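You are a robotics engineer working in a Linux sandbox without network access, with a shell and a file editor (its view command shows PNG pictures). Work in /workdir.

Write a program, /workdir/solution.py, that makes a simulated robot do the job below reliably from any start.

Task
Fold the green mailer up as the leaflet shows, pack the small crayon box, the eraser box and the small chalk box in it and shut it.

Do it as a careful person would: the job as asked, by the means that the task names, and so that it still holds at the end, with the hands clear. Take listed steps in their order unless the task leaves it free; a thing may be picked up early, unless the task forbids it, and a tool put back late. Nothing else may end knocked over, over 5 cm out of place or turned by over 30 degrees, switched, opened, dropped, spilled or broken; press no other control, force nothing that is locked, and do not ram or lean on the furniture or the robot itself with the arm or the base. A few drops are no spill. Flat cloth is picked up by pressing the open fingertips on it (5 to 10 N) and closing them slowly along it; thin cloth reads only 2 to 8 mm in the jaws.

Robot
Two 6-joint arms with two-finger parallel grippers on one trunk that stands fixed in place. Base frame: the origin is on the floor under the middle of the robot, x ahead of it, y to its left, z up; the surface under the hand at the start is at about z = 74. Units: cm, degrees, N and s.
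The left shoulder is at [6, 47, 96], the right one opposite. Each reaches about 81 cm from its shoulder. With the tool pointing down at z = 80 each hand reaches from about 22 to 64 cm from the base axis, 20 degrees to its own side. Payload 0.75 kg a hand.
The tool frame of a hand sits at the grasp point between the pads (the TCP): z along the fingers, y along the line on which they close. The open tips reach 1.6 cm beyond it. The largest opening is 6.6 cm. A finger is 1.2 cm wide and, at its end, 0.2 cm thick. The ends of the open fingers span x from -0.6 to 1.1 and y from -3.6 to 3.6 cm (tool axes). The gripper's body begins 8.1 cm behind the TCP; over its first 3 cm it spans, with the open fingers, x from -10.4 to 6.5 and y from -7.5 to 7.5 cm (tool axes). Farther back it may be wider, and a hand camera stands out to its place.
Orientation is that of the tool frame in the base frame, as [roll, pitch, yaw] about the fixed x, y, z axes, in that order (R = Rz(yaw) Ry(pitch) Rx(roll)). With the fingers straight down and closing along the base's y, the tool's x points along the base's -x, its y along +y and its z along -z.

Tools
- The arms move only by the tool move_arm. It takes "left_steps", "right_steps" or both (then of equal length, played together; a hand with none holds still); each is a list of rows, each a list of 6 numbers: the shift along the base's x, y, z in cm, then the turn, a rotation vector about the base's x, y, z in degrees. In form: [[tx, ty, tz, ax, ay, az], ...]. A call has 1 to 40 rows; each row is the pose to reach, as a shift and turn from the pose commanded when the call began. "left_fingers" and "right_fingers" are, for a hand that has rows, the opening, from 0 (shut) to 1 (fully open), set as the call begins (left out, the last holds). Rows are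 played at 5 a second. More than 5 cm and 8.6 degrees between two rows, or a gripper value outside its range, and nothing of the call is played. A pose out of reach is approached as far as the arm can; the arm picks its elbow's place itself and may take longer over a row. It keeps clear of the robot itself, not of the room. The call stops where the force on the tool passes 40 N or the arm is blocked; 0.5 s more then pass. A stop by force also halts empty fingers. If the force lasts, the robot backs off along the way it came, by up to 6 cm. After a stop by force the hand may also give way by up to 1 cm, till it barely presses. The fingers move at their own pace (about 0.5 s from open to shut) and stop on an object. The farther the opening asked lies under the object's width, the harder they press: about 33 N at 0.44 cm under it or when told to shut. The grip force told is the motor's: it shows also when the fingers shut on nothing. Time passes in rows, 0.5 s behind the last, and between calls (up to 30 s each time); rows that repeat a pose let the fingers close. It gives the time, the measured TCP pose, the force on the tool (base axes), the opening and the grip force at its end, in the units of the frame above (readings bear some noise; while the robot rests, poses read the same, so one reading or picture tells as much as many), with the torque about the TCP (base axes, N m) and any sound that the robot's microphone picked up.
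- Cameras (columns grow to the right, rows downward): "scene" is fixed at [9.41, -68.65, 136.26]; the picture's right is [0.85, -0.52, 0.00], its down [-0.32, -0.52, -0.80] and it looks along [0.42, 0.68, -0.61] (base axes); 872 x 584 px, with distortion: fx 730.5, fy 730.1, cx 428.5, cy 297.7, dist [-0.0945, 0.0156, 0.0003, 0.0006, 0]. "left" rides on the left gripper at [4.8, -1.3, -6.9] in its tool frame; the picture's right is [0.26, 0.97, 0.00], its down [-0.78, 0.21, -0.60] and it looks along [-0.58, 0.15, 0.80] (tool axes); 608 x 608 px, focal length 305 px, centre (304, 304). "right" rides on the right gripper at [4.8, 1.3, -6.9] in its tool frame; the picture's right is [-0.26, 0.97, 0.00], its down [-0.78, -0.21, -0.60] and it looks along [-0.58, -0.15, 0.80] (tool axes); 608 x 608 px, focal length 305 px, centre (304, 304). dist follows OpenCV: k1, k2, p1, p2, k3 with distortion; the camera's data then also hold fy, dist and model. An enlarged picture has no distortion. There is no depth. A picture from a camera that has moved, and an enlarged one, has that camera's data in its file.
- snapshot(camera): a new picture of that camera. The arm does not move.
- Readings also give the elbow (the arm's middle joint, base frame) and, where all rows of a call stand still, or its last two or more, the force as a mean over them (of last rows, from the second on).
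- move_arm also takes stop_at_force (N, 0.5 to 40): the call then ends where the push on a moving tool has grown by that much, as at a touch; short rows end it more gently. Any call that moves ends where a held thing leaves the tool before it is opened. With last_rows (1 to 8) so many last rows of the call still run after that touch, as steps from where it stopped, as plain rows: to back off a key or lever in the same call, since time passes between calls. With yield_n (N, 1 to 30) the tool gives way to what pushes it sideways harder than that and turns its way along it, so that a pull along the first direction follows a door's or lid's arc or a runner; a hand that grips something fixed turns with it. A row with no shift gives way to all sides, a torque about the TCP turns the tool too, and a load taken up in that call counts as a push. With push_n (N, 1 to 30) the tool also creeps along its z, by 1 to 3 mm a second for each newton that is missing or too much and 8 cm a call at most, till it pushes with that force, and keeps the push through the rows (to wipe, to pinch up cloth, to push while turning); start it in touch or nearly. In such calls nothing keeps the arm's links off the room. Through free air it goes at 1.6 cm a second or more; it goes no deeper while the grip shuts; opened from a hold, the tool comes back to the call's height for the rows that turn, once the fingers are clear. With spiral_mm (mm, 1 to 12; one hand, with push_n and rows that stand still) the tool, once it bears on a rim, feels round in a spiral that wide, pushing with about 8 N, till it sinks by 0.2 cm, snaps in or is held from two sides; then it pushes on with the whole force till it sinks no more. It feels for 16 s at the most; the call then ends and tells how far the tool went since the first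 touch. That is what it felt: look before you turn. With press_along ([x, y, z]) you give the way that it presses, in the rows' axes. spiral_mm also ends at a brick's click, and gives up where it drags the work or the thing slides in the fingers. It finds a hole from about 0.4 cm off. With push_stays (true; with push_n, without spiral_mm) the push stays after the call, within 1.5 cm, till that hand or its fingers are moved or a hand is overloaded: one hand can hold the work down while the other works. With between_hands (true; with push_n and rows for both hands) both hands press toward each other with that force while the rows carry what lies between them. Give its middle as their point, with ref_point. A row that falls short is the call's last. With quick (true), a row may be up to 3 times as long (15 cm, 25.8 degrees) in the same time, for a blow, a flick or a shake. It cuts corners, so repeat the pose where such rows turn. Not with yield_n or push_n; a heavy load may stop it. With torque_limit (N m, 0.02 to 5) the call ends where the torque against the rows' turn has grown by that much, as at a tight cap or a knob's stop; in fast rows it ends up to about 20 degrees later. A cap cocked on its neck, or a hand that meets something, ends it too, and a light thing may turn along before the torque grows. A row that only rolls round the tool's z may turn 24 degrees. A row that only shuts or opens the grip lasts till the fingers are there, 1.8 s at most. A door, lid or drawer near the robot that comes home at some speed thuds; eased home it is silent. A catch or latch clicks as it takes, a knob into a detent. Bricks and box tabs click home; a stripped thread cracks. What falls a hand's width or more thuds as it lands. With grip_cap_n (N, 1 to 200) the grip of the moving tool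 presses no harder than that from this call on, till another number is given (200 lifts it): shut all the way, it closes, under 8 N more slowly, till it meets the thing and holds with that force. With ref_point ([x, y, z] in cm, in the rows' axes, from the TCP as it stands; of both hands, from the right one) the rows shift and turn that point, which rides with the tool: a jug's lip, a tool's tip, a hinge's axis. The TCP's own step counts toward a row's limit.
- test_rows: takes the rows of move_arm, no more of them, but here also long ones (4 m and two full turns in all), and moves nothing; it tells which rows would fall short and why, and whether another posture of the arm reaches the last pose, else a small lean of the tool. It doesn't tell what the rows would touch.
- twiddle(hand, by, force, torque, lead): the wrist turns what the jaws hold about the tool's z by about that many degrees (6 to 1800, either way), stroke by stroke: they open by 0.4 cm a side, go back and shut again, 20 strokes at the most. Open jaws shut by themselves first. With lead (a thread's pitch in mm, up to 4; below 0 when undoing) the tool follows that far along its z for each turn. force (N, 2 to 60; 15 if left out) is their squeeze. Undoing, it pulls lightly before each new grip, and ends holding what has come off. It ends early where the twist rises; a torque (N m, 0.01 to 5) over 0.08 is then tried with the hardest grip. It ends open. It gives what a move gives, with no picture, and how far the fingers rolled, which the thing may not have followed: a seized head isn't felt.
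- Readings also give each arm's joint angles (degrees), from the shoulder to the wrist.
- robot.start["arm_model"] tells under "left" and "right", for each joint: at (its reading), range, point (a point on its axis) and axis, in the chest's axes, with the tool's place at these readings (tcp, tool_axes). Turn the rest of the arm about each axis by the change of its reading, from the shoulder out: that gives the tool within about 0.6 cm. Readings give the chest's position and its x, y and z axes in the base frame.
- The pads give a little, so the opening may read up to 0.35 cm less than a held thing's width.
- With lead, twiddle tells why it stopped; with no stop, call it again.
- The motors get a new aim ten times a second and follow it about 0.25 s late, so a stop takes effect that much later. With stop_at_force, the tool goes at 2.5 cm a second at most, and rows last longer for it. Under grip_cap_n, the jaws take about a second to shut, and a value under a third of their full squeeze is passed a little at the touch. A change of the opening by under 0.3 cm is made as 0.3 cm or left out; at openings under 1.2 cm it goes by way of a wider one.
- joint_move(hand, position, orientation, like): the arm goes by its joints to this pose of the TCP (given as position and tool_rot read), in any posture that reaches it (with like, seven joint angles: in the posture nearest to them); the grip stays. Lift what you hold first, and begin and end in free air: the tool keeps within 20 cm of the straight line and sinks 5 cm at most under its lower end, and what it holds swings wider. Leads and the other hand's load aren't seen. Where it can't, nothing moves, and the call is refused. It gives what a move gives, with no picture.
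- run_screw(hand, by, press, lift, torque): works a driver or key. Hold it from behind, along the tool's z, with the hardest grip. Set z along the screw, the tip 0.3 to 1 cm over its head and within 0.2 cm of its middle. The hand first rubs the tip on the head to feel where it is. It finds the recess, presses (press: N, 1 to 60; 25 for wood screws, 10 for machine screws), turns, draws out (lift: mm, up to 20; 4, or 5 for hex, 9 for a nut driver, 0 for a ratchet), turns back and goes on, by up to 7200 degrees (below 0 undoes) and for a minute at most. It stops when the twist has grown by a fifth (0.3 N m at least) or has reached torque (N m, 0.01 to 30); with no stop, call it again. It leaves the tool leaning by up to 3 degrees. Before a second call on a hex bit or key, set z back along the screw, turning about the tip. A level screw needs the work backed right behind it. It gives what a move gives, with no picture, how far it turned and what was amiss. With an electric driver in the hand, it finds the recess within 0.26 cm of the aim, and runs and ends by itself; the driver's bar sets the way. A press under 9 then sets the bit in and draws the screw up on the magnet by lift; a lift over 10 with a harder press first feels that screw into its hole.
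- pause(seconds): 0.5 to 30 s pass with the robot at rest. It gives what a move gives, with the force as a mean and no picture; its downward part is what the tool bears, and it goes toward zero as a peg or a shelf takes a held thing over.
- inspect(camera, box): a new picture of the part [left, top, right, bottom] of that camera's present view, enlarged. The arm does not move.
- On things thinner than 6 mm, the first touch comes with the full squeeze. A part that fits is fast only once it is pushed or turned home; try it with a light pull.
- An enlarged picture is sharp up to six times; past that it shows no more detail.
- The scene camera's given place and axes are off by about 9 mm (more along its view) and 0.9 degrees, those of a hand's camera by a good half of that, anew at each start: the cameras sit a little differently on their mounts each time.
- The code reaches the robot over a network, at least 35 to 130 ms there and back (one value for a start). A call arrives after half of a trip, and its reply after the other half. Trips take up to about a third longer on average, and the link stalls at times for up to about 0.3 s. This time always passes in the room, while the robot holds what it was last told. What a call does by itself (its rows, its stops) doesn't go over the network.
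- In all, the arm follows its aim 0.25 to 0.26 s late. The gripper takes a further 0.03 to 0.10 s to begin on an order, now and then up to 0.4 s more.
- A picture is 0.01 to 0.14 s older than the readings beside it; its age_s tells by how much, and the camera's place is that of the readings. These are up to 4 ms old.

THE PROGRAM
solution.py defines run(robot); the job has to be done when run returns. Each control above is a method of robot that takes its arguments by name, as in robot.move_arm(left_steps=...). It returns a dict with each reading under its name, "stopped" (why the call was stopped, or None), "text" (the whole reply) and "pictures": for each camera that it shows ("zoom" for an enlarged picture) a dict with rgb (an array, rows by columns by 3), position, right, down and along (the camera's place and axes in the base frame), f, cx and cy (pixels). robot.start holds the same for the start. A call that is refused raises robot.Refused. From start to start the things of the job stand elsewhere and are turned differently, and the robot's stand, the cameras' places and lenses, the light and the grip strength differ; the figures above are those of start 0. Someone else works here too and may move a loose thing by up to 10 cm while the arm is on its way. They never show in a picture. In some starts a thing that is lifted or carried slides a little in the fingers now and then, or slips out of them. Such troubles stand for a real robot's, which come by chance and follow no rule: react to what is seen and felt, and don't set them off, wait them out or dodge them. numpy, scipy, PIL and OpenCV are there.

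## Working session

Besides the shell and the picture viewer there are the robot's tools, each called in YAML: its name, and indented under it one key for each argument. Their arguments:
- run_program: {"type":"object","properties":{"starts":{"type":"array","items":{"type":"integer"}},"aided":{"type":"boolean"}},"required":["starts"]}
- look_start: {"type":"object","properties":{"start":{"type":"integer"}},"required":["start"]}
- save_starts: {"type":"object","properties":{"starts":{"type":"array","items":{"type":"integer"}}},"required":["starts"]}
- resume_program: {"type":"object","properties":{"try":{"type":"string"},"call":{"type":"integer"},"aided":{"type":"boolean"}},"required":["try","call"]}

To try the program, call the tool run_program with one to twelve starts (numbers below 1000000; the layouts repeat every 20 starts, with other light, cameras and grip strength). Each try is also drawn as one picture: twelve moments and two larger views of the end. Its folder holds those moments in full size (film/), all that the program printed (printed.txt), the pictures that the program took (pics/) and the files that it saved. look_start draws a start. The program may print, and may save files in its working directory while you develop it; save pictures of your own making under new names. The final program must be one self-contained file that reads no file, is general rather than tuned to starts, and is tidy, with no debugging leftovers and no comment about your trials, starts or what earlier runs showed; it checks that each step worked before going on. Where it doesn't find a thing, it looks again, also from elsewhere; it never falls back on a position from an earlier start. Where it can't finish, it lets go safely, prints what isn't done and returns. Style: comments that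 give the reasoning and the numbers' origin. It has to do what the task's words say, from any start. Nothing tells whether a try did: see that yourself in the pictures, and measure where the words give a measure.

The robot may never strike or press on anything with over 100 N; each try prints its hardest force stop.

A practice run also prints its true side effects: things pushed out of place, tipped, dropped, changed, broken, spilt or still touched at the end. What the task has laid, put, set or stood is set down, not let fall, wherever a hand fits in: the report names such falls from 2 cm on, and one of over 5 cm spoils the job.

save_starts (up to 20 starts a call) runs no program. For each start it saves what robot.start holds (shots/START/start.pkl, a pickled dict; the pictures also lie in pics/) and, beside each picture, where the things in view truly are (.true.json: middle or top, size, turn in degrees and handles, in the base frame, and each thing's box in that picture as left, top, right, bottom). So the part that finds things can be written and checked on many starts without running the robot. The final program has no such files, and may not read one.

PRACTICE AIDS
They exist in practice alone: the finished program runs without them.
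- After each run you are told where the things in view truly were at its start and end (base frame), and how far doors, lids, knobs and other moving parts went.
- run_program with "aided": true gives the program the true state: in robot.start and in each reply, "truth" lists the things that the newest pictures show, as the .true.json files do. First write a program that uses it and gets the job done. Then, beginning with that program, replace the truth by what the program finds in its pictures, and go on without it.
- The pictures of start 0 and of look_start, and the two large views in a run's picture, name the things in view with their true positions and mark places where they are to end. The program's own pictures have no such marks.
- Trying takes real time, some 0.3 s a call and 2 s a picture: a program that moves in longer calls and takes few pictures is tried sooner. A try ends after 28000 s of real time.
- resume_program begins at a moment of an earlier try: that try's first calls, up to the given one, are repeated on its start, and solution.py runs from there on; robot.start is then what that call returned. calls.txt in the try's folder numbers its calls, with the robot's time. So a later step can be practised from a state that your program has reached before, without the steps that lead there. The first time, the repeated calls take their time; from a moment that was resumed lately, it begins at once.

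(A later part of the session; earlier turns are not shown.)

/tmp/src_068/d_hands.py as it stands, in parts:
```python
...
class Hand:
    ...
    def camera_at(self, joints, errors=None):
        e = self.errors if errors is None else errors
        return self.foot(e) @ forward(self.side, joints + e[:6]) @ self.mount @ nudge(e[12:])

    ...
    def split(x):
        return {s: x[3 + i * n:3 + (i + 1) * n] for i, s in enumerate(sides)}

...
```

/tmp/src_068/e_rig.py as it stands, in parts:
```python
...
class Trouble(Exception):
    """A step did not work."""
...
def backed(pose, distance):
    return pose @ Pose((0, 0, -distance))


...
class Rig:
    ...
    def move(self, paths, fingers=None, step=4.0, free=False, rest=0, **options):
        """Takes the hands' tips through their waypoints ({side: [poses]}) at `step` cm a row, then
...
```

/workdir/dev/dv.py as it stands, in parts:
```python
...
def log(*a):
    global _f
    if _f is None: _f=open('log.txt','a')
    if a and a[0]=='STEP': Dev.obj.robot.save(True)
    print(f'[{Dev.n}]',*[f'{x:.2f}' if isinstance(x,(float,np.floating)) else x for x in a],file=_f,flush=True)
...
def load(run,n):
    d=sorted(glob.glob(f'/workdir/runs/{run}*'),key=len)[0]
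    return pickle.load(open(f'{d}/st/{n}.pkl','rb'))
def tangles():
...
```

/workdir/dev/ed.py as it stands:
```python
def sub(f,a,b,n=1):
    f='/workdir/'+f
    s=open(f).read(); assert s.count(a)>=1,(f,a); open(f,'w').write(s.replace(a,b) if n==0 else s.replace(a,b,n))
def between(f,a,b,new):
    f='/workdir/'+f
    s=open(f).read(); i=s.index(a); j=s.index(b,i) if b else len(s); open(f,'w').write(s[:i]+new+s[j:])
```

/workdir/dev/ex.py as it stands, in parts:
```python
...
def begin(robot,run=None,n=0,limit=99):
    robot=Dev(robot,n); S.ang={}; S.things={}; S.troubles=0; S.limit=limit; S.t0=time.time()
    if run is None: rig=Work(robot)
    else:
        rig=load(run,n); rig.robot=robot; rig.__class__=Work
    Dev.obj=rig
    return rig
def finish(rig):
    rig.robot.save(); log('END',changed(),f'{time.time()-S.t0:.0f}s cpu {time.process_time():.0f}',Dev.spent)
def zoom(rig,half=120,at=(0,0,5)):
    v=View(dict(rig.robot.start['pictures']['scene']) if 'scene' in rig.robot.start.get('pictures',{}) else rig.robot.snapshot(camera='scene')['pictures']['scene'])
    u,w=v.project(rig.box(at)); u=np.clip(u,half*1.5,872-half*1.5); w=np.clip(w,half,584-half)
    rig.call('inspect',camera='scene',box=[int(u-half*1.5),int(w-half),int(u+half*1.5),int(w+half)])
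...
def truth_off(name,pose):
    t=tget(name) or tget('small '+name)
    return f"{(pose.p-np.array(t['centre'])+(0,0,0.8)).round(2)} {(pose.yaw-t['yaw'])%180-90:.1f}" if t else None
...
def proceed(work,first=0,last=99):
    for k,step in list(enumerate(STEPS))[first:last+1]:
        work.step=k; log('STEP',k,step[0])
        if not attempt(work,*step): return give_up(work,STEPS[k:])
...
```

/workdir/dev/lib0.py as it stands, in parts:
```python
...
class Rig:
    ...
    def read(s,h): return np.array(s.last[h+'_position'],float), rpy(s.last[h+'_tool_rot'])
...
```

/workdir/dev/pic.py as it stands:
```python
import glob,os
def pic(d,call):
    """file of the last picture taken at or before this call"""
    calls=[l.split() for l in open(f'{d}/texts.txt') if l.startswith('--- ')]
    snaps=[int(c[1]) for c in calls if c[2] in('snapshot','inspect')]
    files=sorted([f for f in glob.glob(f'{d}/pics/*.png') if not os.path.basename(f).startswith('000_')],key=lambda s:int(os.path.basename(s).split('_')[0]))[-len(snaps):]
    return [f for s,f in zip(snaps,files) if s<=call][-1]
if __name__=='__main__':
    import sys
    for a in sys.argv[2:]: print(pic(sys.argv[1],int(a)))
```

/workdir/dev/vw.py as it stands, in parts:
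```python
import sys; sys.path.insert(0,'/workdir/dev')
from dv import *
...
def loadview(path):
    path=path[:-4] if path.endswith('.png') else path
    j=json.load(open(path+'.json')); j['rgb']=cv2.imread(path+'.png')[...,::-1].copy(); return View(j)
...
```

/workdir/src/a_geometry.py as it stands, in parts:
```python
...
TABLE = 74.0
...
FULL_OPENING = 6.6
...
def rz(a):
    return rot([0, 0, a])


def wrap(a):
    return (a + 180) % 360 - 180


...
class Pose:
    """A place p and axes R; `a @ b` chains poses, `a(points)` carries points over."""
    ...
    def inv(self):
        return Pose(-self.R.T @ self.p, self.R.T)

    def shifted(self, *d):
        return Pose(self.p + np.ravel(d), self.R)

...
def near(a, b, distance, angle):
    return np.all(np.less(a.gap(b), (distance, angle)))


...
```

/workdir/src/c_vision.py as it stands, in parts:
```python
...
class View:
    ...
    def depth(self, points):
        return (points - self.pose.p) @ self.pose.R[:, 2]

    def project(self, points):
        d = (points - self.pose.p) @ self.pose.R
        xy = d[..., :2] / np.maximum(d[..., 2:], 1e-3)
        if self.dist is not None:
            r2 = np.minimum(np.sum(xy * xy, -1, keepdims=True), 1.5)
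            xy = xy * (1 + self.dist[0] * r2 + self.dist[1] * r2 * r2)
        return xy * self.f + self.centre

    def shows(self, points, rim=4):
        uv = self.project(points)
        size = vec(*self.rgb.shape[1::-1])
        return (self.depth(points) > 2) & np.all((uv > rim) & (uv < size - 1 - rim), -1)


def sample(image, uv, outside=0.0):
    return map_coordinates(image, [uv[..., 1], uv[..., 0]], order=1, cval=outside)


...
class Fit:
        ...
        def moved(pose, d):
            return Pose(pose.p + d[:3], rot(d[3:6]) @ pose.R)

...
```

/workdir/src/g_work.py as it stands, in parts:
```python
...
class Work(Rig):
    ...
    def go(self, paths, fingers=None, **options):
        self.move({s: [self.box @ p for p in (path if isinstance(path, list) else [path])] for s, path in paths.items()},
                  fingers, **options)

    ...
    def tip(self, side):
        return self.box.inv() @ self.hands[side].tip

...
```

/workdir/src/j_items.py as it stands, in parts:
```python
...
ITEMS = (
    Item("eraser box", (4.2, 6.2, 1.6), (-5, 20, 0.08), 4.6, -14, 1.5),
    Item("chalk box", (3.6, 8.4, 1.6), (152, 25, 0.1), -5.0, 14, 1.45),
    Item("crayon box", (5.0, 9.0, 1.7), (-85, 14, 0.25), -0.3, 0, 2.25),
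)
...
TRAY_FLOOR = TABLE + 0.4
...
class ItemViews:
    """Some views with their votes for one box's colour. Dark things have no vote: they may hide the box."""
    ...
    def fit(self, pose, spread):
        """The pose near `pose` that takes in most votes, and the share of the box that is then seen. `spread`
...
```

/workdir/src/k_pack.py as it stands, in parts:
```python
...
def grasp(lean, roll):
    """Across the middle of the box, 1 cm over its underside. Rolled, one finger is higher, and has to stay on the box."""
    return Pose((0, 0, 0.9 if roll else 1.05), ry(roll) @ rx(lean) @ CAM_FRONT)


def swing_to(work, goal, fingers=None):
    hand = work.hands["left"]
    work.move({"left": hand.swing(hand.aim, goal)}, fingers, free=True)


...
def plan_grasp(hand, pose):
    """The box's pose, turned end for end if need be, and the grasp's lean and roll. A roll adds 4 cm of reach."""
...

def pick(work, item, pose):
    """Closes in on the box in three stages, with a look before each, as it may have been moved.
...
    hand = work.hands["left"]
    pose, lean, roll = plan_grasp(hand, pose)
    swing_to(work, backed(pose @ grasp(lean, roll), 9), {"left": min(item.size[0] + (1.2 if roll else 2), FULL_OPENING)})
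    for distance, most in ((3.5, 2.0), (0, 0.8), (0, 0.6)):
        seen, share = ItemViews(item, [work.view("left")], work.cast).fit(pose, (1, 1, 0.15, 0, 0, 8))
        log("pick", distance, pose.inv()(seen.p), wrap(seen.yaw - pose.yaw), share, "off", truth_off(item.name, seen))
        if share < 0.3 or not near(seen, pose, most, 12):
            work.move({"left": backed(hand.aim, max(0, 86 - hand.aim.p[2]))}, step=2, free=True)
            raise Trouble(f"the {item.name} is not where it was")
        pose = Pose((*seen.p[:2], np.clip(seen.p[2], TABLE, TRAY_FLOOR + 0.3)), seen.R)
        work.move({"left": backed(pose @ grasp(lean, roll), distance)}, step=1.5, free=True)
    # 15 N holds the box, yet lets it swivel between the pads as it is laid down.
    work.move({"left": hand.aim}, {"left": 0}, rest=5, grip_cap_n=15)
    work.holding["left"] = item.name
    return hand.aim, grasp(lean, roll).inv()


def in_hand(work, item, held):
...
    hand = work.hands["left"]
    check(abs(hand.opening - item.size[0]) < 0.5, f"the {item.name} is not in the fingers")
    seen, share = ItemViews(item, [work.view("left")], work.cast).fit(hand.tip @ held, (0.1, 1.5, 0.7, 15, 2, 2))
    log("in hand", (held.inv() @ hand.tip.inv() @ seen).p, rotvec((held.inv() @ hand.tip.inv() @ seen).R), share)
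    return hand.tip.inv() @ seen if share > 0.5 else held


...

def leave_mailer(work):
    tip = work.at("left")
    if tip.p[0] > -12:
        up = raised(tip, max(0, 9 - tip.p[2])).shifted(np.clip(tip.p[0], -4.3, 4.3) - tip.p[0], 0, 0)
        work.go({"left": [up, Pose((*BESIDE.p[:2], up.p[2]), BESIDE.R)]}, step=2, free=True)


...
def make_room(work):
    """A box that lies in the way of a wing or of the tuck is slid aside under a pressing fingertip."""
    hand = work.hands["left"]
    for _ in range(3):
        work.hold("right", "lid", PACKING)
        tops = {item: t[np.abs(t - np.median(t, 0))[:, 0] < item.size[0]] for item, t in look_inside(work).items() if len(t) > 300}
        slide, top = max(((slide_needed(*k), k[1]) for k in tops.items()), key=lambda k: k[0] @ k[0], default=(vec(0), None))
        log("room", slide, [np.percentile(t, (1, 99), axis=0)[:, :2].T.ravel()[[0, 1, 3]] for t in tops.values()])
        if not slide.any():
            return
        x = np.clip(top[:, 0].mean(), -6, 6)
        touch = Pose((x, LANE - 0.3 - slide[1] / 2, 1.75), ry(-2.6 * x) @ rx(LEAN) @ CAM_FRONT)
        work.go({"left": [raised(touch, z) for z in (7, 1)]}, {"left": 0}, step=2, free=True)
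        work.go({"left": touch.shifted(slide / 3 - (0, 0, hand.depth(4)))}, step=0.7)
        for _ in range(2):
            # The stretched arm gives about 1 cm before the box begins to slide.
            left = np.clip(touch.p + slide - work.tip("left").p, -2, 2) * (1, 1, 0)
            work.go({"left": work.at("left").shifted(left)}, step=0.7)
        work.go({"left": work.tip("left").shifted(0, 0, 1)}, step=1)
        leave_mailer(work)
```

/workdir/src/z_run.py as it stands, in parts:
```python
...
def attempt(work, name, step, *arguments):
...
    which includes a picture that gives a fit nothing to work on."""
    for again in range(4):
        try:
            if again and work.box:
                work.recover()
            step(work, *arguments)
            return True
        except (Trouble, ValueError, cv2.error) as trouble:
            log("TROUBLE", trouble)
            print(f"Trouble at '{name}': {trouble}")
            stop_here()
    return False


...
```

View /workdir/pics/m.png

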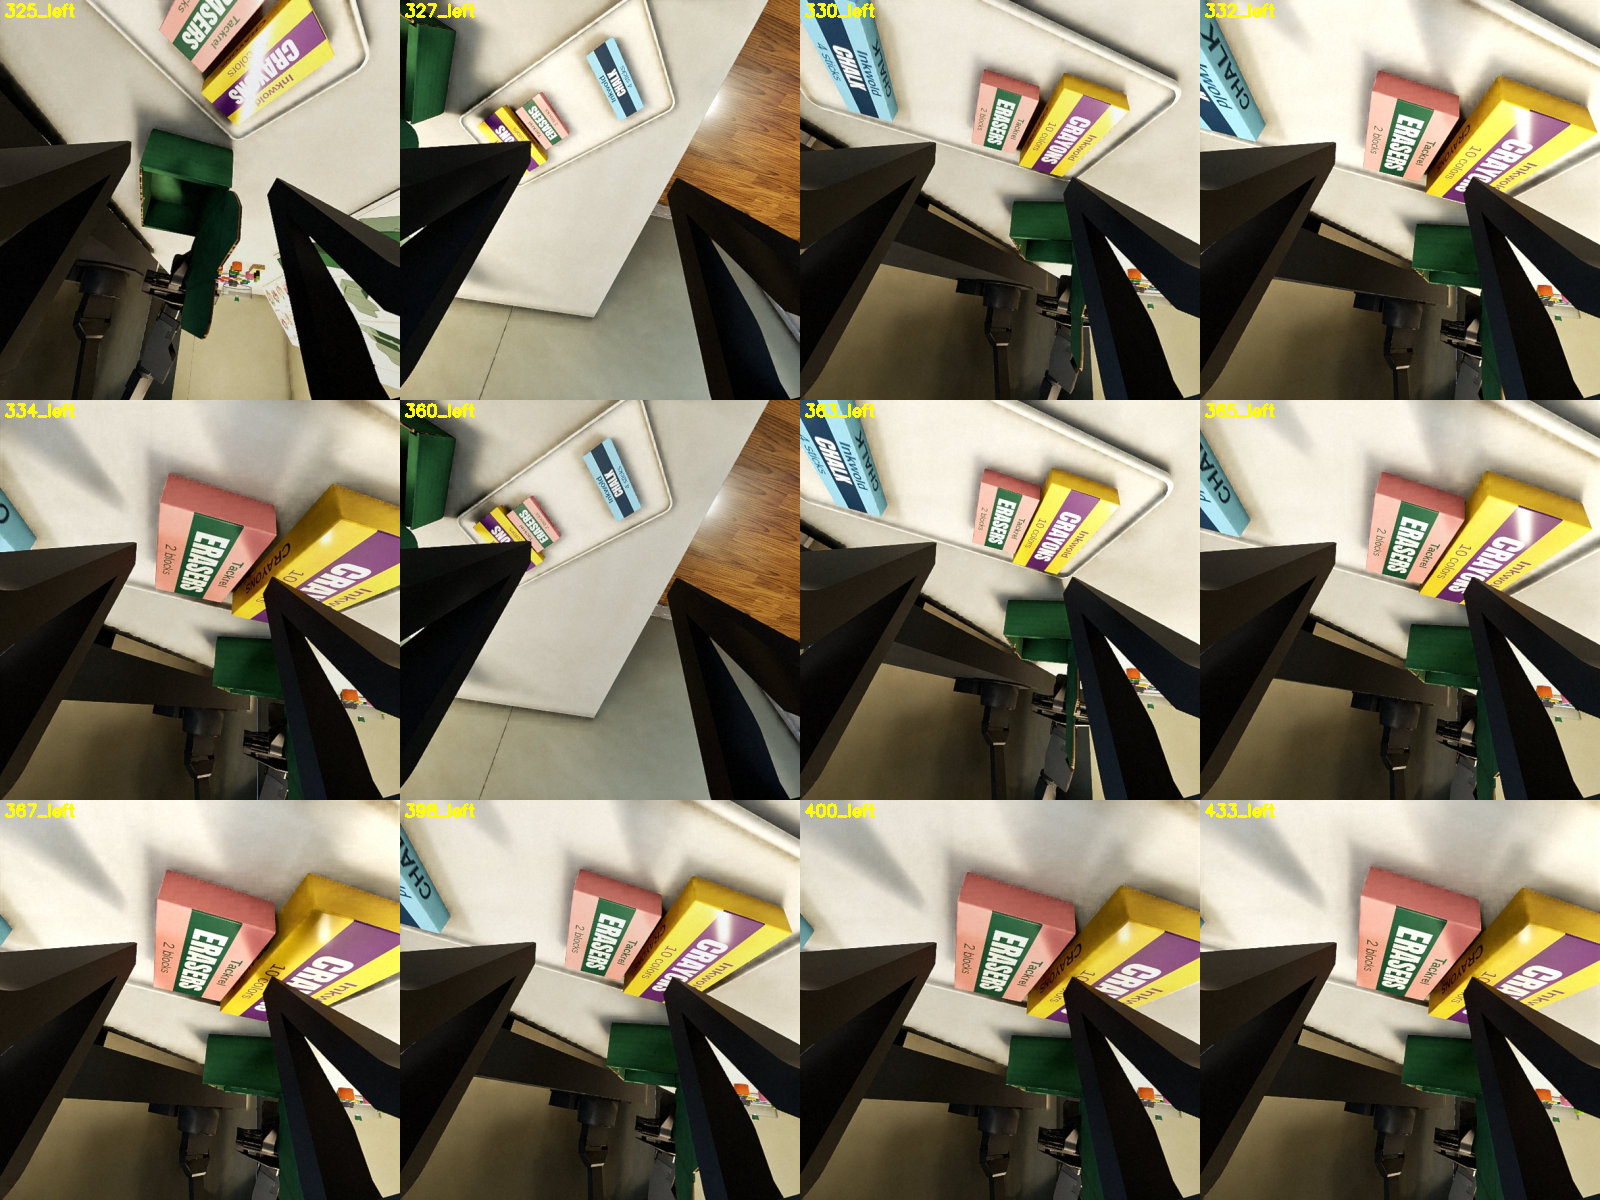

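```bash
cd /workdir; cat > /tmp/e.py <<'E'
from ed import *
f='src/k_pack.py'
between(f,'def pick(','def in_hand(','''def gaps_beside(work, item, pose, view):
    """The free room (up to 5 cm) at the middle of the box's two long sides, before another box's colour shows."""
    out = np.arange(0.1, 5.05, 0.1)
    x, y = np.meshgrid(out + item.size[0] / 2, np.arange(-1.2, 1.25, 0.2))
    others = [ItemViews(other, [view], work.cast).votes[0] for other in ITEMS if other != item and other not in work.laid]
    gaps = []
    for s in (-1, 1):
        uv = view.project(pose(np.dstack([s * x, y, np.full_like(x, item.size[2])])))
        taken = binary_opening(sum((sample(votes, uv) > 0.5 for votes in others), 0 * x), np.ones((4, 4)))
        gaps.append(min(out[taken.any(0)], default=5.0))
    return gaps


def slide_box(work, touch, slide):
    """The shut fingertips, just above `touch`, press on a box's top with 4 N and draw it along (base frame)."""
    hand = work.hands["left"]
    work.move({"left": touch.shifted(slide / 3 - (0, 0, hand.depth(4)))}, step=0.7)
    for _ in range(2):
        # The stretched arm gives about 1 cm before the box begins to slide.
        missing = np.clip(touch.p + slide - hand.tip.p, -2, 2) * (1, 1, 0)
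        work.move({"left": hand.aim.shifted(missing)}, step=0.7)
    work.move({"left": hand.tip.shifted(0, 0, 1)}, step=1)


def opening_for(work, item, pose, view):
    """A finger is 0.5 cm thick at the level of the box's top, and should pass 0.25 cm or more from both boxes.
    A box that lies closer to its neighbour is slid away from it."""
    hand, (before, beyond) = work.hands["left"], gaps_beside(work, item, pose, view)
    log("gaps", before, beyond)
    if min(before, beyond) > 1.05:
        return min(item.size[0] + 2 * min(before - 0.75, beyond - 0.75, 1), FULL_OPENING)
    touch = Pose(pose((0, 0, item.size[2])), hand.aim.R)
    work.move({"left": [touch.shifted(0, 0, z) for z in (4, 1)]}, {"left": 0}, step=1.5, free=True)
    slide_box(work, touch, pose.R[:, 0] * np.clip((beyond - before) / 2, -2, 2))
    work.move({"left": backed(hand.aim, 9)}, step=2, free=True)
    raise Trouble(f"the {item.name} had to be slid away from its neighbour")


def pick(work, item, pose):
    """Closes in on the box in three stages, with a look before each, as it may have been moved.
    Returns the hand's pose, and the box's pose in the hand."""
    hand = work.hands["left"]
    pose, lean, roll = plan_grasp(hand, pose)
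    swing_to(work, backed(pose @ grasp(lean, roll), 9), {"left": FULL_OPENING})
    for distance, most in ((3.5, 2.0), (0, 0.8), (0, 0.6)):
        view = work.view("left")
        seen, share = ItemViews(item, [view], work.cast).fit(pose, (1, 1, 0.15, 0, 0, 8))
        log("pick", distance, pose.inv()(seen.p), wrap(seen.yaw - pose.yaw), share, "off", truth_off(item.name, seen))
        if share < 0.3 or not near(seen, pose, most, 12):
            work.move({"left": backed(hand.aim, max(0, 86 - hand.aim.p[2]))}, step=2, free=True)
            raise Trouble(f"the {item.name} is not where it was")
        pose = Pose((*seen.p[:2], np.clip(seen.p[2], TABLE, TRAY_FLOOR + 0.3)), seen.R)
        fingers = {"left": min(opening_for(work, item, pose, view), item.size[0] + (1.2 if roll else 2))} if distance else None
        work.move({"left": backed(pose @ grasp(lean, roll), distance)}, fingers, step=1.5, free=True)
    # 15 N holds the box, yet lets it swivel between the pads as it is laid down.
    work.move({"left": hand.aim}, {"left": 0}, rest=5, grip_cap_n=15)
    work.holding["left"] = item.name
    return hand.aim, grasp(lean, roll).inv()


''')
between(f,'        work.go({"left": touch.shifted(slide / 3','        leave_mailer(work)','        slide_box(work, work.box @ touch, work.box.R @ slide)\n')
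sub(f,'''under a pressing fingertip."""
    hand = work.hands["left"]
''','''under a pressing fingertip."""
''')
sub('src/z_run.py','for again in range(4):','for again in range(6):')
E
dev/py /tmp/e.py; tail -22 src/k_pack.py
cat > /tmp/q.py <<'E'
import sys,glob,re,pickle,os
sys.path.insert(0,'/workdir/dev')
from ex import *
from vw import loadview
from pic import pic
for d in sorted(glob.glob('/workdir/runs/074_start*')+glob.glob('/workdir/runs/068_start*')):
    L=open(d+'/log.txt').read(); out=[]
    for m in re.finditer(r'\] seek (\w+ box) \[([^\]]*)\] ([-\d.]+) [\d.]+\n(?:.*\n){0,3}?\[(\d+)\] pick 3.50',L):
        item=[i for i in ITEMS if i.name==m[1]][0]; n=int(m[4])
        w=pickle.load(open(f'{d}/st/{n}.pkl','rb')); w.laid=set(ITEMS[:ITEMS.index(item)])
        v=loadview(pic(d,n)); v.pose=w.hands['left'].camera_at(w.hands['left'].joints)
        pose,share=ItemViews(item,[v],w.cast).fit(Pose([float(x) for x in m[2].split()],rz(float(m[3]))),(1,1,.15,0,0,8))
        if item!=ITEMS[2]: out.append(f'{m[1][:2]} {np.round(gaps_beside(w,item,pose,v),1)}')
    print(d[-11:],*out)
E
dev/py /tmp/q.py
```

```text
def slide_needed(item, top):
    """The wings come down as far in as x = 7.4, and the tuck at y = -4.7. The front wall hides a box's front
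    end, so that is reckoned from its back end, which the picture shows 0.15 cm too far back."""
    (left, _, _), (right, back, _) = np.percentile(top, (1, 99), axis=0)
    return vec(6.7 - right if right > 7.45 else -6.7 - left if left < -7.45 else 0,
               min(5.3 - back, 1.5) if back - item.size[1] < -4.45 else 0, 0)


def make_room(work):
    """A box that lies in the way of a wing or of the tuck is slid aside under a pressing fingertip."""
    for _ in range(3):
        work.hold("right", "lid", PACKING)
        tops = {item: t[np.abs(t - np.median(t, 0))[:, 0] < item.size[0]] for item, t in look_inside(work).items() if len(t) > 300}
        slide, top = max(((slide_needed(*k), k[1]) for k in tops.items()), key=lambda k: k[0] @ k[0], default=(vec(0), None))
        log("room", slide, [np.percentile(t, (1, 99), axis=0)[:, :2].T.ravel()[[0, 1, 3]] for t in tops.values()])
        if not slide.any():
            return
        x = np.clip(top[:, 0].mean(), -6, 6)
        touch = Pose((x, LANE - 0.3 - slide[1] / 2, 1.75), ry(-2.6 * x) @ rx(LEAN) @ CAM_FRONT)
        work.go({"left": [raised(touch, z) for z in (7, 1)]}, {"left": 0}, step=2, free=True)
        slide_box(work, work.box @ touch, work.box.R @ slide)
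        leave_mailer(work)
/068_start1
068_start11 er [3.7 3.3] er [3.6 3.2] er [3.7 3.3] ch [5. 5.]
068_start12
068_start13 er [3.6 3.4] ch [5. 5.]
068_start19
/068_start3 er [3.5 3.7] ch [5. 5.]
/068_start7 er [3.5 3.6] ch [5. 5.]
/068_start9 er [3.7 3.7] ch [5. 5.]
074_start20 er [3.2 3.7] ch [5. 5.]
074_start22 er [3.7 3.6] ch [5. 5.]
074_start24 er [3.5 3.7] ch [5. 5.]
074_start25 er [3.5 3.7] er [3.5 3.7] ch [5. 5.]
074_start26 er [3.6 3.8] ch [5. 5.]
074_start28 er [3.5 3.7] ch [5. 5.]
074_start30 er [3.2 3.6] ch [5. 5.]
074_start34 er [3.7 3.4] ch [5. 5.]
074_start35 er [3.3 3.6] ch [5. 5.] ch [5. 5.]
074_start36 er [3.5 3.6] ch [5. 5.]
074_start38 er [3.7 3.6] ch [5. 5.] ch [5.  2.4]
074_start39 er [3.8 3.3] ch [5. 5.]
```

```bash
cd /workdir; ls; ls old | tail -5; ls runs | tail -15; wc -l src/*.py solution.py; cat src/k_pack.py
```

```text
dev
old
pics
runs
shots
solution.py
src
start0
tab.py
tab2.py
k_close.py
solution_077.py
src_058
074_start39
075_start24
076_start34
077_start40
077_start41
077_start42
077_start43
077_start44
077_start45
077_start46
077_start47
077_start48
077_start49
077_start50
077_start51
   148 src/a_geometry.py
   100 src/b_mailer.py
   283 src/c_vision.py
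   143 src/d_hands.py
   109 src/e_rig.py
    78 src/f_survey.py
   164 src/g_work.py
   221 src/h_walls.py
   182 src/i_sides.py
    84 src/j_items.py
   242 src/k_pack.py
   152 src/l_close.py
    60 src/z_run.py
  1927 solution.py
  3893 total
from j_items import *

# ----------------------------------------------------------------------------------------------
# Packing: the right hand holds the lid, the left lays the boxes side by side on the bottom
# ----------------------------------------------------------------------------------------------

# As far from the tray as the left arm reaches into the mailer.
PACKING = on_table(33.5, -9.2, -107)

# Leaning to the front by LEAN, the gripper fits between lid and front wall when its tip is at y = LANE.
LEAN, LANE = 29, 0.6

# The way in from the left, and the place from which the hand's camera sees the whole bottom.
BESIDE = Pose((-21, -3, 9), rx(LEAN + 7) @ CAM_FRONT)
OVER = Pose((-1.5, 0.3, 9), rx(LEAN + 4) @ CAM_FRONT)

LOOKOUTS = [Pose(p, rx(-lean) @ DOWN) for *p, lean in (
    (33, 20, 96, 0), (45, 20, 96, 0), (32, 34, 95, 0), (30, 8, 100, 25), (41, 8, 100, 25), (50, 30, 92, 0))]


def grasp(lean, roll):
    """Across the middle of the box, 1 cm over its underside. Rolled, one finger is higher, and has to stay on the box."""
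    return Pose((0, 0, 0.9 if roll else 1.05), ry(roll) @ rx(lean) @ CAM_FRONT)


def swing_to(work, goal, fingers=None):
    hand = work.hands["left"]
    work.move({"left": hand.swing(hand.aim, goal)}, fingers, free=True)


def seek(work, item):
    """Looks from more and more places till the box is seen well. Returns its pose and the camera's cast."""
    views = []
    for lookout in LOOKOUTS:
        swing_to(work, lookout, {"left": FULL_OPENING})
        views.append(work.view("left"))
        work.cast = table_tint(views[0])
        pose, share = ItemViews(item, views[-2:], work.cast).find()
        log("seek", item.name, pose.p, pose.yaw, share)
        if share > 0.6:
            return pose


def plan_grasp(hand, pose):
    """The box's pose, turned end for end if need be, and the grasp's lean and roll. A roll adds 4 cm of reach."""
    ends = sorted((pose, pose @ Pose(R=rz(180))), key=lambda p: wrist_distance("left", p @ grasp(LEAN, 0)))
    for roll, lean, end in product((0, 12, -12), (LEAN, 20, 12, 36, 4, 45), ends):
        tip = end @ grasp(lean, roll)
        if all(hand.reaches(p) for p in (tip, backed(tip, 9), tip.shifted(0, 0, 6))):
            return end, lean, roll
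    raise Trouble("a box lies out of reach")


def gaps_beside(work, item, pose, view):
    """The free room (up to 5 cm) at the middle of the box's two long sides, before another box's colour shows."""
    out = np.arange(0.1, 5.05, 0.1)
    x, y = np.meshgrid(out + item.size[0] / 2, np.arange(-1.2, 1.25, 0.2))
    others = [ItemViews(other, [view], work.cast).votes[0] for other in ITEMS if other != item and other not in work.laid]
    gaps = []
    for s in (-1, 1):
        uv = view.project(pose(np.dstack([s * x, y, np.full_like(x, item.size[2])])))
        taken = binary_opening(sum((sample(votes, uv) > 0.5 for votes in others), 0 * x), np.ones((4, 4)))
        gaps.append(min(out[taken.any(0)], default=5.0))
    return gaps


def slide_box(work, touch, slide):
    """The shut fingertips, just above `touch`, press on a box's top with 4 N and draw it along (base frame)."""
    hand = work.hands["left"]
    work.move({"left": touch.shifted(slide / 3 - (0, 0, hand.depth(4)))}, step=0.7)
    for _ in range(2):
        # The stretched arm gives about 1 cm before the box begins to slide.
        missing = np.clip(touch.p + slide - hand.tip.p, -2, 2) * (1, 1, 0)
        work.move({"left": hand.aim.shifted(missing)}, step=0.7)
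    work.move({"left": hand.tip.shifted(0, 0, 1)}, step=1)


def opening_for(work, item, pose, view):
    """A finger is 0.5 cm thick at the level of the box's top, and should pass 0.25 cm or more from both boxes.
    A box that lies closer to its neighbour is slid away from it."""
    hand, (before, beyond) = work.hands["left"], gaps_beside(work, item, pose, view)
    log("gaps", before, beyond)
    if min(before, beyond) > 1.05:
        return min(item.size[0] + 2 * min(before - 0.75, beyond - 0.75, 1), FULL_OPENING)
    touch = Pose(pose((0, 0, item.size[2])), hand.aim.R)
    work.move({"left": [touch.shifted(0, 0, z) for z in (4, 1)]}, {"left": 0}, step=1.5, free=True)
    slide_box(work, touch, pose.R[:, 0] * np.clip((beyond - before) / 2, -2, 2))
    work.move({"left": backed(hand.aim, 9)}, step=2, free=True)
    raise Trouble(f"the {item.name} had to be slid away from its neighbour")


def pick(work, item, pose):
    """Closes in on the box in three stages, with a look before each, as it may have been moved.
    Returns the hand's pose, and the box's pose in the hand."""
    hand = work.hands["left"]
    pose, lean, roll = plan_grasp(hand, pose)
    swing_to(work, backed(pose @ grasp(lean, roll), 9), {"left": FULL_OPENING})
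    for distance, most in ((3.5, 2.0), (0, 0.8), (0, 0.6)):
        view = work.view("left")
        seen, share = ItemViews(item, [view], work.cast).fit(pose, (1, 1, 0.15, 0, 0, 8))
        log("pick", distance, pose.inv()(seen.p), wrap(seen.yaw - pose.yaw), share, "off", truth_off(item.name, seen))
        if share < 0.3 or not near(seen, pose, most, 12):
            work.move({"left": backed(hand.aim, max(0, 86 - hand.aim.p[2]))}, step=2, free=True)
            raise Trouble(f"the {item.name} is not where it was")
        pose = Pose((*seen.p[:2], np.clip(seen.p[2], TABLE, TRAY_FLOOR + 0.3)), seen.R)
        fingers = {"left": min(opening_for(work, item, pose, view), item.size[0] + (1.2 if roll else 2))} if distance else None
        work.move({"left": backed(pose @ grasp(lean, roll), distance)}, fingers, step=1.5, free=True)
    # 15 N holds the box, yet lets it swivel between the pads as it is laid down.
    work.move({"left": hand.aim}, {"left": 0}, rest=5, grip_cap_n=15)
    work.holding["left"] = item.name
    return hand.aim, grasp(lean, roll).inv()


def in_hand(work, item, held):
    """The box's pose in the hand, from its picture; it can only have slid or swivelled between the pads."""
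    hand = work.hands["left"]
    check(abs(hand.opening - item.size[0]) < 0.5, f"the {item.name} is not in the fingers")
    seen, share = ItemViews(item, [work.view("left")], work.cast).fit(hand.tip @ held, (0.1, 1.5, 0.7, 15, 2, 2))
    log("in hand", (held.inv() @ hand.tip.inv() @ seen).p, rotvec((held.inv() @ hand.tip.inv() @ seen).R), share)
    return hand.tip.inv() @ seen if share > 0.5 else held


def raised(pose, height):
    """Higher up the hand leans more, so that the gripper's bracket passes in front of the tuck's edge."""
    return Pose(pose.p + (0, 0, height), rx(min(height, 7)) @ pose.R)


def leave_mailer(work):
    tip = work.at("left")
    if tip.p[0] > -12:
        up = raised(tip, max(0, 9 - tip.p[2])).shifted(np.clip(tip.p[0], -4.3, 4.3) - tip.p[0], 0, 0)
        work.go({"left": [up, Pose((*BESIDE.p[:2], up.p[2]), BESIDE.R)]}, step=2, free=True)


def lay_in(work, item, held):
    width, length, _ = item.size

    def laid(held):
        # The tuck needs 0.3 cm at the front wall, and the hand ends up to 0.5 cm nearer to that than it aims.
        ahead = held.inv().p[1]
        y = np.clip(LANE - ahead, length / 2 - 4.05, 5 - length / 2) + ahead
        return Pose((item.x, y, item.height), ry(item.roll) @ rx(LEAN) @ CAM_FRONT)

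    def height_to_clear(held):
        """By how much the hand has to be raised for the box to pass 0.8 cm over the rim."""
        return 6.8 + 7 - (raised(laid(held), 7) @ held)(CUBE * item.size)[:, 2].min()

    beside = Pose((*BESIDE.p[:2], item.height + height_to_clear(held)), BESIDE.R)
    swing_to(work, PACKING @ beside)
    work.hold("right", "lid", PACKING)
    held = in_hand(work, item, held)
    goal, over = laid(held), height_to_clear(held)
    check(abs(goal.p[1] - LANE) < 0.7 and over < 9.5, f"the {item.name} has slid in the fingers")
    try:
        work.go({"left": [Pose((*beside.p[:2], goal.p[2] + over), beside.R), raised(goal, over).shifted(0, -0.2, 0)]}, free=True)
        check(abs(work.hands["left"].opening - width) < 0.5, f"the {item.name} has slipped out of the fingers")
        work.go({"left": [raised(goal, z) for z in (over - 0.5, 3)]}, step=1.5)
        check(work.lag("left", 3)[2] > -1, f"the {item.name} caught on the rim")
        work.go({"left": goal.shifted(work.lag("left", 0.5) * (1, 1, 0) + (0, 0, 0.4))}, step=1)
        work.go({"left": work.at("left").shifted(np.clip(goal.p[0] - work.tip("left").p[0], -0.6, 0.6), 0, -0.4)}, step=1)
        del work.holding["left"]
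        work.go({"left": work.at("left").shifted(0, 0, max(0, -0.1 - work.lag("left", 2)[2]))}, {"left": width + 0.4}, rest=3)
    finally:
        leave_mailer(work)


def put_back(work, tip):
    """Sets a box down again where it was taken, feeling for the tray, as it may hang lower in the fingers now."""
    hand = work.hands["left"]
    work.holding.pop("left", None)
    if hand.opening > 1:
        swing_to(work, tip.shifted(0, 0, 6))
        work.move({"left": tip.shifted(0, 0, 0.2)}, step=1)
        work.move({"left": hand.tip}, {"left": min(hand.opening + 1.5, FULL_OPENING)}, rest=3)
    work.move({"left": hand.tip.shifted(0, 0, max(0, 84 - hand.tip.p[2]))}, step=2, free=True)


def look_inside(work):
    """For each box, the places (a 1 mm grid at the height of their tops) where the mailer's inside shows its colour."""
    swing_to(work, work.box @ BESIDE, {"left": FULL_OPENING})
    work.go({"left": OVER}, free=True)
    view = work.view("left")
    leave_mailer(work)
    grid = np.moveaxis(np.mgrid[-8.4:8.45:0.1, -5:5.05:0.1, 1.75:2][..., 0], 0, -1)
    # The mailer's walls cast deep shadows, and no black finger is in the way here: so dark colours count too.
    shown = {item: sample(ItemViews(item, [view], work.cast, 18).votes[0], view.project(work.box(grid))) > 0.5 for item in ITEMS}
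    return {item: grid[binary_opening(mask, np.ones((3, 3)))] for item, mask in shown.items()}


def take(work, item, pose):
    # The gripper needs 15 cm between the box and the tip of the lid's left wing.
    short = 15 - np.linalg.norm((pose.p - work.box((-13.1, 6, 0)))[:2])
    if short > 0:
        work.hold("right", "lid", PACKING.shifted(0, -min(short + 1.5, 14), 0))
    tip, held = pick(work, item, pose)
    try:
        check(abs(work.hands["left"].opening - item.size[0]) < 0.5, f"the fingers missed the {item.name}")
        work.move({"left": tip.shifted(0, 0, 6)}, step=2, free=True)
        lay_in(work, item, held)
    except Trouble:
        put_back(work, tip)
        raise


def pack(work, item):
    """A box that is found nowhere outside may have fallen into the mailer at an earlier attempt.
    If the fingers have let it go in there, it is in, even where the shadow hides it."""
    work.hold("right", "lid", PACKING)
    work.approach("left", sided("left", WATCH), FULL_OPENING)
    pose = seek(work, item)
    if pose is not None:
        take(work, item, pose)
        work.laid.add(item)
    elif item in work.laid:
        return
    tops = look_inside(work)
    log("inside", [(i.name, len(t), np.percentile(t[:, 0], (1, 99)) if len(t) else 0) for i, t in tops.items()])
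    check(len(tops[item]) > 6 * item.size[0] * item.size[1], f"the {item.name} is not in the mailer")


def slide_needed(item, top):
    """The wings come down as far in as x = 7.4, and the tuck at y = -4.7. The front wall hides a box's front
    end, so that is reckoned from its back end, which the picture shows 0.15 cm too far back."""
    (left, _, _), (right, back, _) = np.percentile(top, (1, 99), axis=0)
    return vec(6.7 - right if right > 7.45 else -6.7 - left if left < -7.45 else 0,
               min(5.3 - back, 1.5) if back - item.size[1] < -4.45 else 0, 0)


def make_room(work):
    """A box that lies in the way of a wing or of the tuck is slid aside under a pressing fingertip."""
    for _ in range(3):
        work.hold("right", "lid", PACKING)
        tops = {item: t[np.abs(t - np.median(t, 0))[:, 0] < item.size[0]] for item, t in look_inside(work).items() if len(t) > 300}
        slide, top = max(((slide_needed(*k), k[1]) for k in tops.items()), key=lambda k: k[0] @ k[0], default=(vec(0), None))
        log("room", slide, [np.percentile(t, (1, 99), axis=0)[:, :2].T.ravel()[[0, 1, 3]] for t in tops.values()])
        if not slide.any():
            return
        x = np.clip(top[:, 0].mean(), -6, 6)
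        touch = Pose((x, LANE - 0.3 - slide[1] / 2, 1.75), ry(-2.6 * x) @ rx(LEAN) @ CAM_FRONT)
        work.go({"left": [raised(touch, z) for z in (7, 1)]}, {"left": 0}, step=2, free=True)
        slide_box(work, work.box @ touch, work.box.R @ slide)
        leave_mailer(work)
```

```bash
cd /workdir; cat src/z_run.py; cat dev/ex.py; cat dev/build.py
```

```text
from l_close import *

# ----------------------------------------------------------------------------------------------
# The job, in the leaflet's order
# ----------------------------------------------------------------------------------------------


def find_mailer(work):
    work.box = survey(work)


STEPS = [
    ("find the flat mailer", find_mailer),
    ("fold the front wall up", raise_front),
    ("fold the back wall up", raise_back),
    ("fold the left ears in", fold_ears, "left"),
    ("fold the right ears in", fold_ears, "right"),
    ("roll the right side wall", fold_side, "right"),
    ("roll the left side wall", fold_side, "left"),
    *((f"pack the {item.name}", pack, item) for item in ITEMS),
    ("leave the wings room beside the boxes", make_room),
    ("fold the left wing in", fold_wing, "left"),
    ("fold the right wing in", fold_wing, "right"),
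    ("fold the tuck", fold_tuck),
    ("shut the lid", shut_lid),
]


def attempt(work, name, step, *arguments):
    """Each step first looks at what is left of it, so it can be begun again after trouble,
    which includes a picture that gives a fit nothing to work on."""
    for again in range(6):
        try:
            if again and work.box:
                work.recover()
            step(work, *arguments)
            return True
        except (Trouble, ValueError, cv2.error) as trouble:
            log("TROUBLE", trouble)
            print(f"Trouble at '{name}': {trouble}")
            stop_here()
    return False


def give_up(work, steps):
    try:
        if work.box:
            work.withdraw()
        work.move({s: hand.tip.shifted(0, 0, max(0, 98 - hand.tip.p[2])) for s, hand in work.hands.items()}, step=2)
    except Trouble as trouble:
        print("The hands may not be clear:", trouble)
    print("Not done:", "; ".join(name for name, *_ in steps))


def run(robot):
    work = Work(robot)
    for k, step in enumerate(STEPS):
        if not attempt(work, *step):
            return give_up(work, STEPS[k:])
    print("The mailer is folded, packed and shut.")
from dv import *
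import importlib, traceback
for _f in sorted(glob.glob('/workdir/src/[g-z]_*.py')): globals().update({k:v for k,v in vars(importlib.import_module(os.path.basename(_f)[:-3])).items() if not k.startswith('__')})
TN={'front':'front wall','back':'back wall','lid':'lid','tuck':'tuck flap'}
for _e,_s in (('L','left'),('R','right')): TN.update({'earF'+_e:_s+' front ear','earB'+_e:_s+' back ear','outer'+_e:_s+' outer wall','top'+_e:_s+' wall top','inner'+_e:_s+' inner wall','wing'+_e:_s+' lid wing'})
class S: tol=2.5; ang={}; things={}; troubles=0; limit=99; t0=time.time(); inside=False
def ang(name):
    t=tget('green mailer '+name); return t['now'] if t else None
def changed():
    out=[]
    for k,n in TN.items():
        a=ang(n)
        if a is not None and abs(a-S.ang.get(k,0))>S.tol: S.ang[k]=a; out.append(f'{k}={a:.0f}')
    for t in Dev.truth or []:
        if 'now' not in t and 'centre' in t and t['name'].split()[-1] in ('mailer','box','tray'):
            v=np.r_[t['centre'],t.get('yaw',0)/5,t.get('tilt',0)/5]; n=t['name'].replace('small ','').replace('green ','').split()[0]
            if n not in S.things or np.abs(v-S.things[n]).max()>0.35:
                S.things[n]=v; out.append(f"{n}({t['centre'][0]},{t['centre'][1]},{t['centre'][2]},{t.get('yaw',0):.0f},{t.get('tilt',0):.0f})")
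    return ' '.join(out)
def caller():
    for f in traceback.extract_stack()[::-1]:
        if f.name not in ('caller','move','go','logged_move','note','look','travel','approach'): return f'{f.name}:{f.lineno}'
_move=Rig.move
def logged_move(self,paths,fingers=None,**kw):
    self.robot.save()
    try: _move(self,paths,fingers,**kw)
    finally:
        R=self.box.R.T if self.box else np.eye(3); s=[]
        for k in paths:
            h=self.hands[k]
            if not kw.get('free'): s.append(f"{k[0]} e{(R@(h.tip.p-h.aim.p)).round(1)} F{(R@h.force).round(0)} w{h.opening}")
        c=changed()
        if s or c: log(caller(),' | '.join(s),c)
Rig.move=logged_move
def note(work,views,creases,fits,fit):
    t=tget('green mailer'); d=(fit.pose.p[:2]-t['centre'][:2]).round(2) if t else None
    tr={k:ang(n) for k,n in TN.items()}
    bad={k:(round(fit.angles[k]),round(a)) for k,a in tr.items() if a is not None and (abs(fit.angles[k]-a)>7 or k in creases[:4])}
    log('LOOK',caller(),len(views),fit.support,f'{fit.agreement:.2f}',[f.support-len(f.against) for f in fits] if len(fits)>1 else '','moved',work.box.inv()(fit.pose.p)[:2].round(1),f'{wrap(fit.pose.yaw-work.box.yaw):.0f}',
        'off',d,f"{wrap(fit.pose.yaw-t['yaw']):.1f}" if t else f'at {fit.pose.p[:2]} {fit.pose.yaw:.0f}',bad if t else {k:round(fit.angles[k]) for k in creases})
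    os.makedirs('looks',exist_ok=True)
    pickle.dump(dict(cams=[(Dev.n-len(views)+i+1,c) for i,c in enumerate(work.cams[-len(views):])],box=work.box,angles=work.angles,creases=creases,truth=(t,tr),fit=(fit.pose,fit.angles)),open(f'looks/{Dev.n}.pkl','wb'))
builtins.note=note
_view=Rig.view
def logged_view(self,camera):
    v=_view(self,camera); self.cams=getattr(self,'cams',[])[-3:]+[(camera,v.pose)]; return v
Rig.view=logged_view
def stop_here():
    S.troubles+=1
    if S.troubles>S.limit: raise SystemExit('too many troubles')
builtins.stop_here=stop_here
def begin(robot,run=None,n=0,limit=99):
    robot=Dev(robot,n); S.ang={}; S.things={}; S.troubles=0; S.limit=limit; S.t0=time.time()
    if run is None: rig=Work(robot)
    else:
        rig=load(run,n); rig.robot=robot; rig.__class__=Work
    Dev.obj=rig
    return rig
def finish(rig):
    rig.robot.save(); log('END',changed(),f'{time.time()-S.t0:.0f}s cpu {time.process_time():.0f}',Dev.spent)
def zoom(rig,half=120,at=(0,0,5)):
    v=View(dict(rig.robot.start['pictures']['scene']) if 'scene' in rig.robot.start.get('pictures',{}) else rig.robot.snapshot(camera='scene')['pictures']['scene'])
    u,w=v.project(rig.box(at)); u=np.clip(u,half*1.5,872-half*1.5); w=np.clip(w,half,584-half)
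    rig.call('inspect',camera='scene',box=[int(u-half*1.5),int(w-half),int(u+half*1.5),int(w+half)])
builtins.zoom=zoom
def truth_off(name,pose):
    t=tget(name) or tget('small '+name)
    return f"{(pose.p-np.array(t['centre'])+(0,0,0.8)).round(2)} {(pose.yaw-t['yaw'])%180-90:.1f}" if t else None
builtins.truth_off=truth_off
def proceed(work,first=0,last=99):
    for k,step in list(enumerate(STEPS))[first:last+1]:
        work.step=k; log('STEP',k,step[0])
        if not attempt(work,*step): return give_up(work,STEPS[k:])
def resume(robot,cands,limit=3):
    """cands: (run, call, first, last); picks the one whose readings match"""
    def miss(c):
        w=load(c[0],c[1]); return sum(np.linalg.norm(w.hands[s].reading.p-robot.start[s+'_position']) for s in SIDE)
    c=min(cands,key=miss); work=begin(robot,c[0],c[1],limit); log('RESUME',c,round(miss(c),2))
    vars(work).setdefault('curled',set(c[4:])); vars(work).setdefault('laid',set())
    try: proceed(work,c[2],c[3])
    except SystemExit: pass
    zoom(work,80); finish(work)
import glob,re,ast
HEAD='''"""Folds a roll-end mailer as its leaflet shows, packs three small boxes in it and shuts it.

The mailer is modelled as rigid panels on creases, and that model is fitted to the green outline in the
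cameras' pictures before and after each fold. The flat blank also serves as a gauge for the arms' and the
cameras' errors. Creases spring back, so each one is folded beyond its angle and held till it has set.
"""
'''
out=HEAD
for f in sorted(glob.glob('/workdir/src/[a-z]_*.py')):
    lines=[l for l in open(f).read().split('\n') if not re.match(r'from [a-z]_\w+ import \*|\s*(log|note|stop_here)\(',l)]
    out+='\n'.join(lines).strip('\n')+'\n\n\n'
out=out.rstrip('\n')+'\n'
tree=ast.parse(out)
open('/workdir/solution.py','w').write(out)
names=[n.id for n in ast.walk(tree) if isinstance(n,ast.Name) and isinstance(n.ctx,ast.Load)]+[n.attr for n in ast.walk(tree) if isinstance(n,ast.Attribute) and isinstance(n.ctx,ast.Load)]
defs=[n.name for n in ast.walk(tree) if isinstance(n,(ast.FunctionDef,ast.ClassDef))]+[n.id for n in ast.walk(tree) if isinstance(n,ast.Name) and isinstance(n.ctx,ast.Store)]+[n.attr for n in ast.walk(tree) if isinstance(n,ast.Attribute) and isinstance(n.ctx,ast.Store)]+[a.asname or a.name for n in ast.walk(tree) if isinstance(n,(ast.Import,ast.ImportFrom)) for a in n.names]
print('unused',sorted({d for d in defs if d not in names and not d.startswith('_')}))
import builtins
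args=[a.arg for a in ast.walk(tree) if isinstance(a,ast.arg)]+[h.name for h in ast.walk(tree) if isinstance(h,ast.ExceptHandler)]
print('undefined',sorted({n.id for n in ast.walk(tree) if isinstance(n,ast.Name) and n.id not in defs+args and not hasattr(builtins,n.id)}))
top=[n.name for n in tree.body if isinstance(n,(ast.FunctionDef,ast.ClassDef))]+[t.id for n in tree.body if isinstance(n,ast.Assign) for x in n.targets for t in ast.walk(x) if isinstance(t,ast.Name)]
print('twice',{t for t in top if top.count(t)>1})
L=out.split('\n'); print(len(L),'lines; long:',[(i+1,len(l)) for i,l in enumerate(L) if len(l)>130])
```

```bash
cd /workdir; cat > solution.py <<'E'
import sys; sys.path.insert(0,'/workdir/dev')
from ex import *
def run(robot):
    work=begin(robot,limit=6)
    try: proceed(work)
    except SystemExit: pass
    zoom(work,80); finish(work)
E
ls runs/077_start50 runs/077_start40; cat runs/077_start50/printed.txt
```

```text
runs/077_start40:
calls.txt
film
film.png
pics
printed.txt
solution.py

runs/077_start50:
calls.txt
film
film.png
pics
printed.txt
solution.py
Trouble at 'pack the eraser box': the fingers missed the eraser box
Trouble at 'pack the eraser box': the fingers missed the eraser box
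Trouble at 'pack the eraser box': the fingers missed the eraser box
Trouble at 'pack the eraser box': the fingers missed the eraser box
Not done: pack the eraser box; pack the chalk box; pack the crayon box; leave the wings room beside the boxes; fold the left wing in; fold the right wing in; fold the tuck; shut the lid
```

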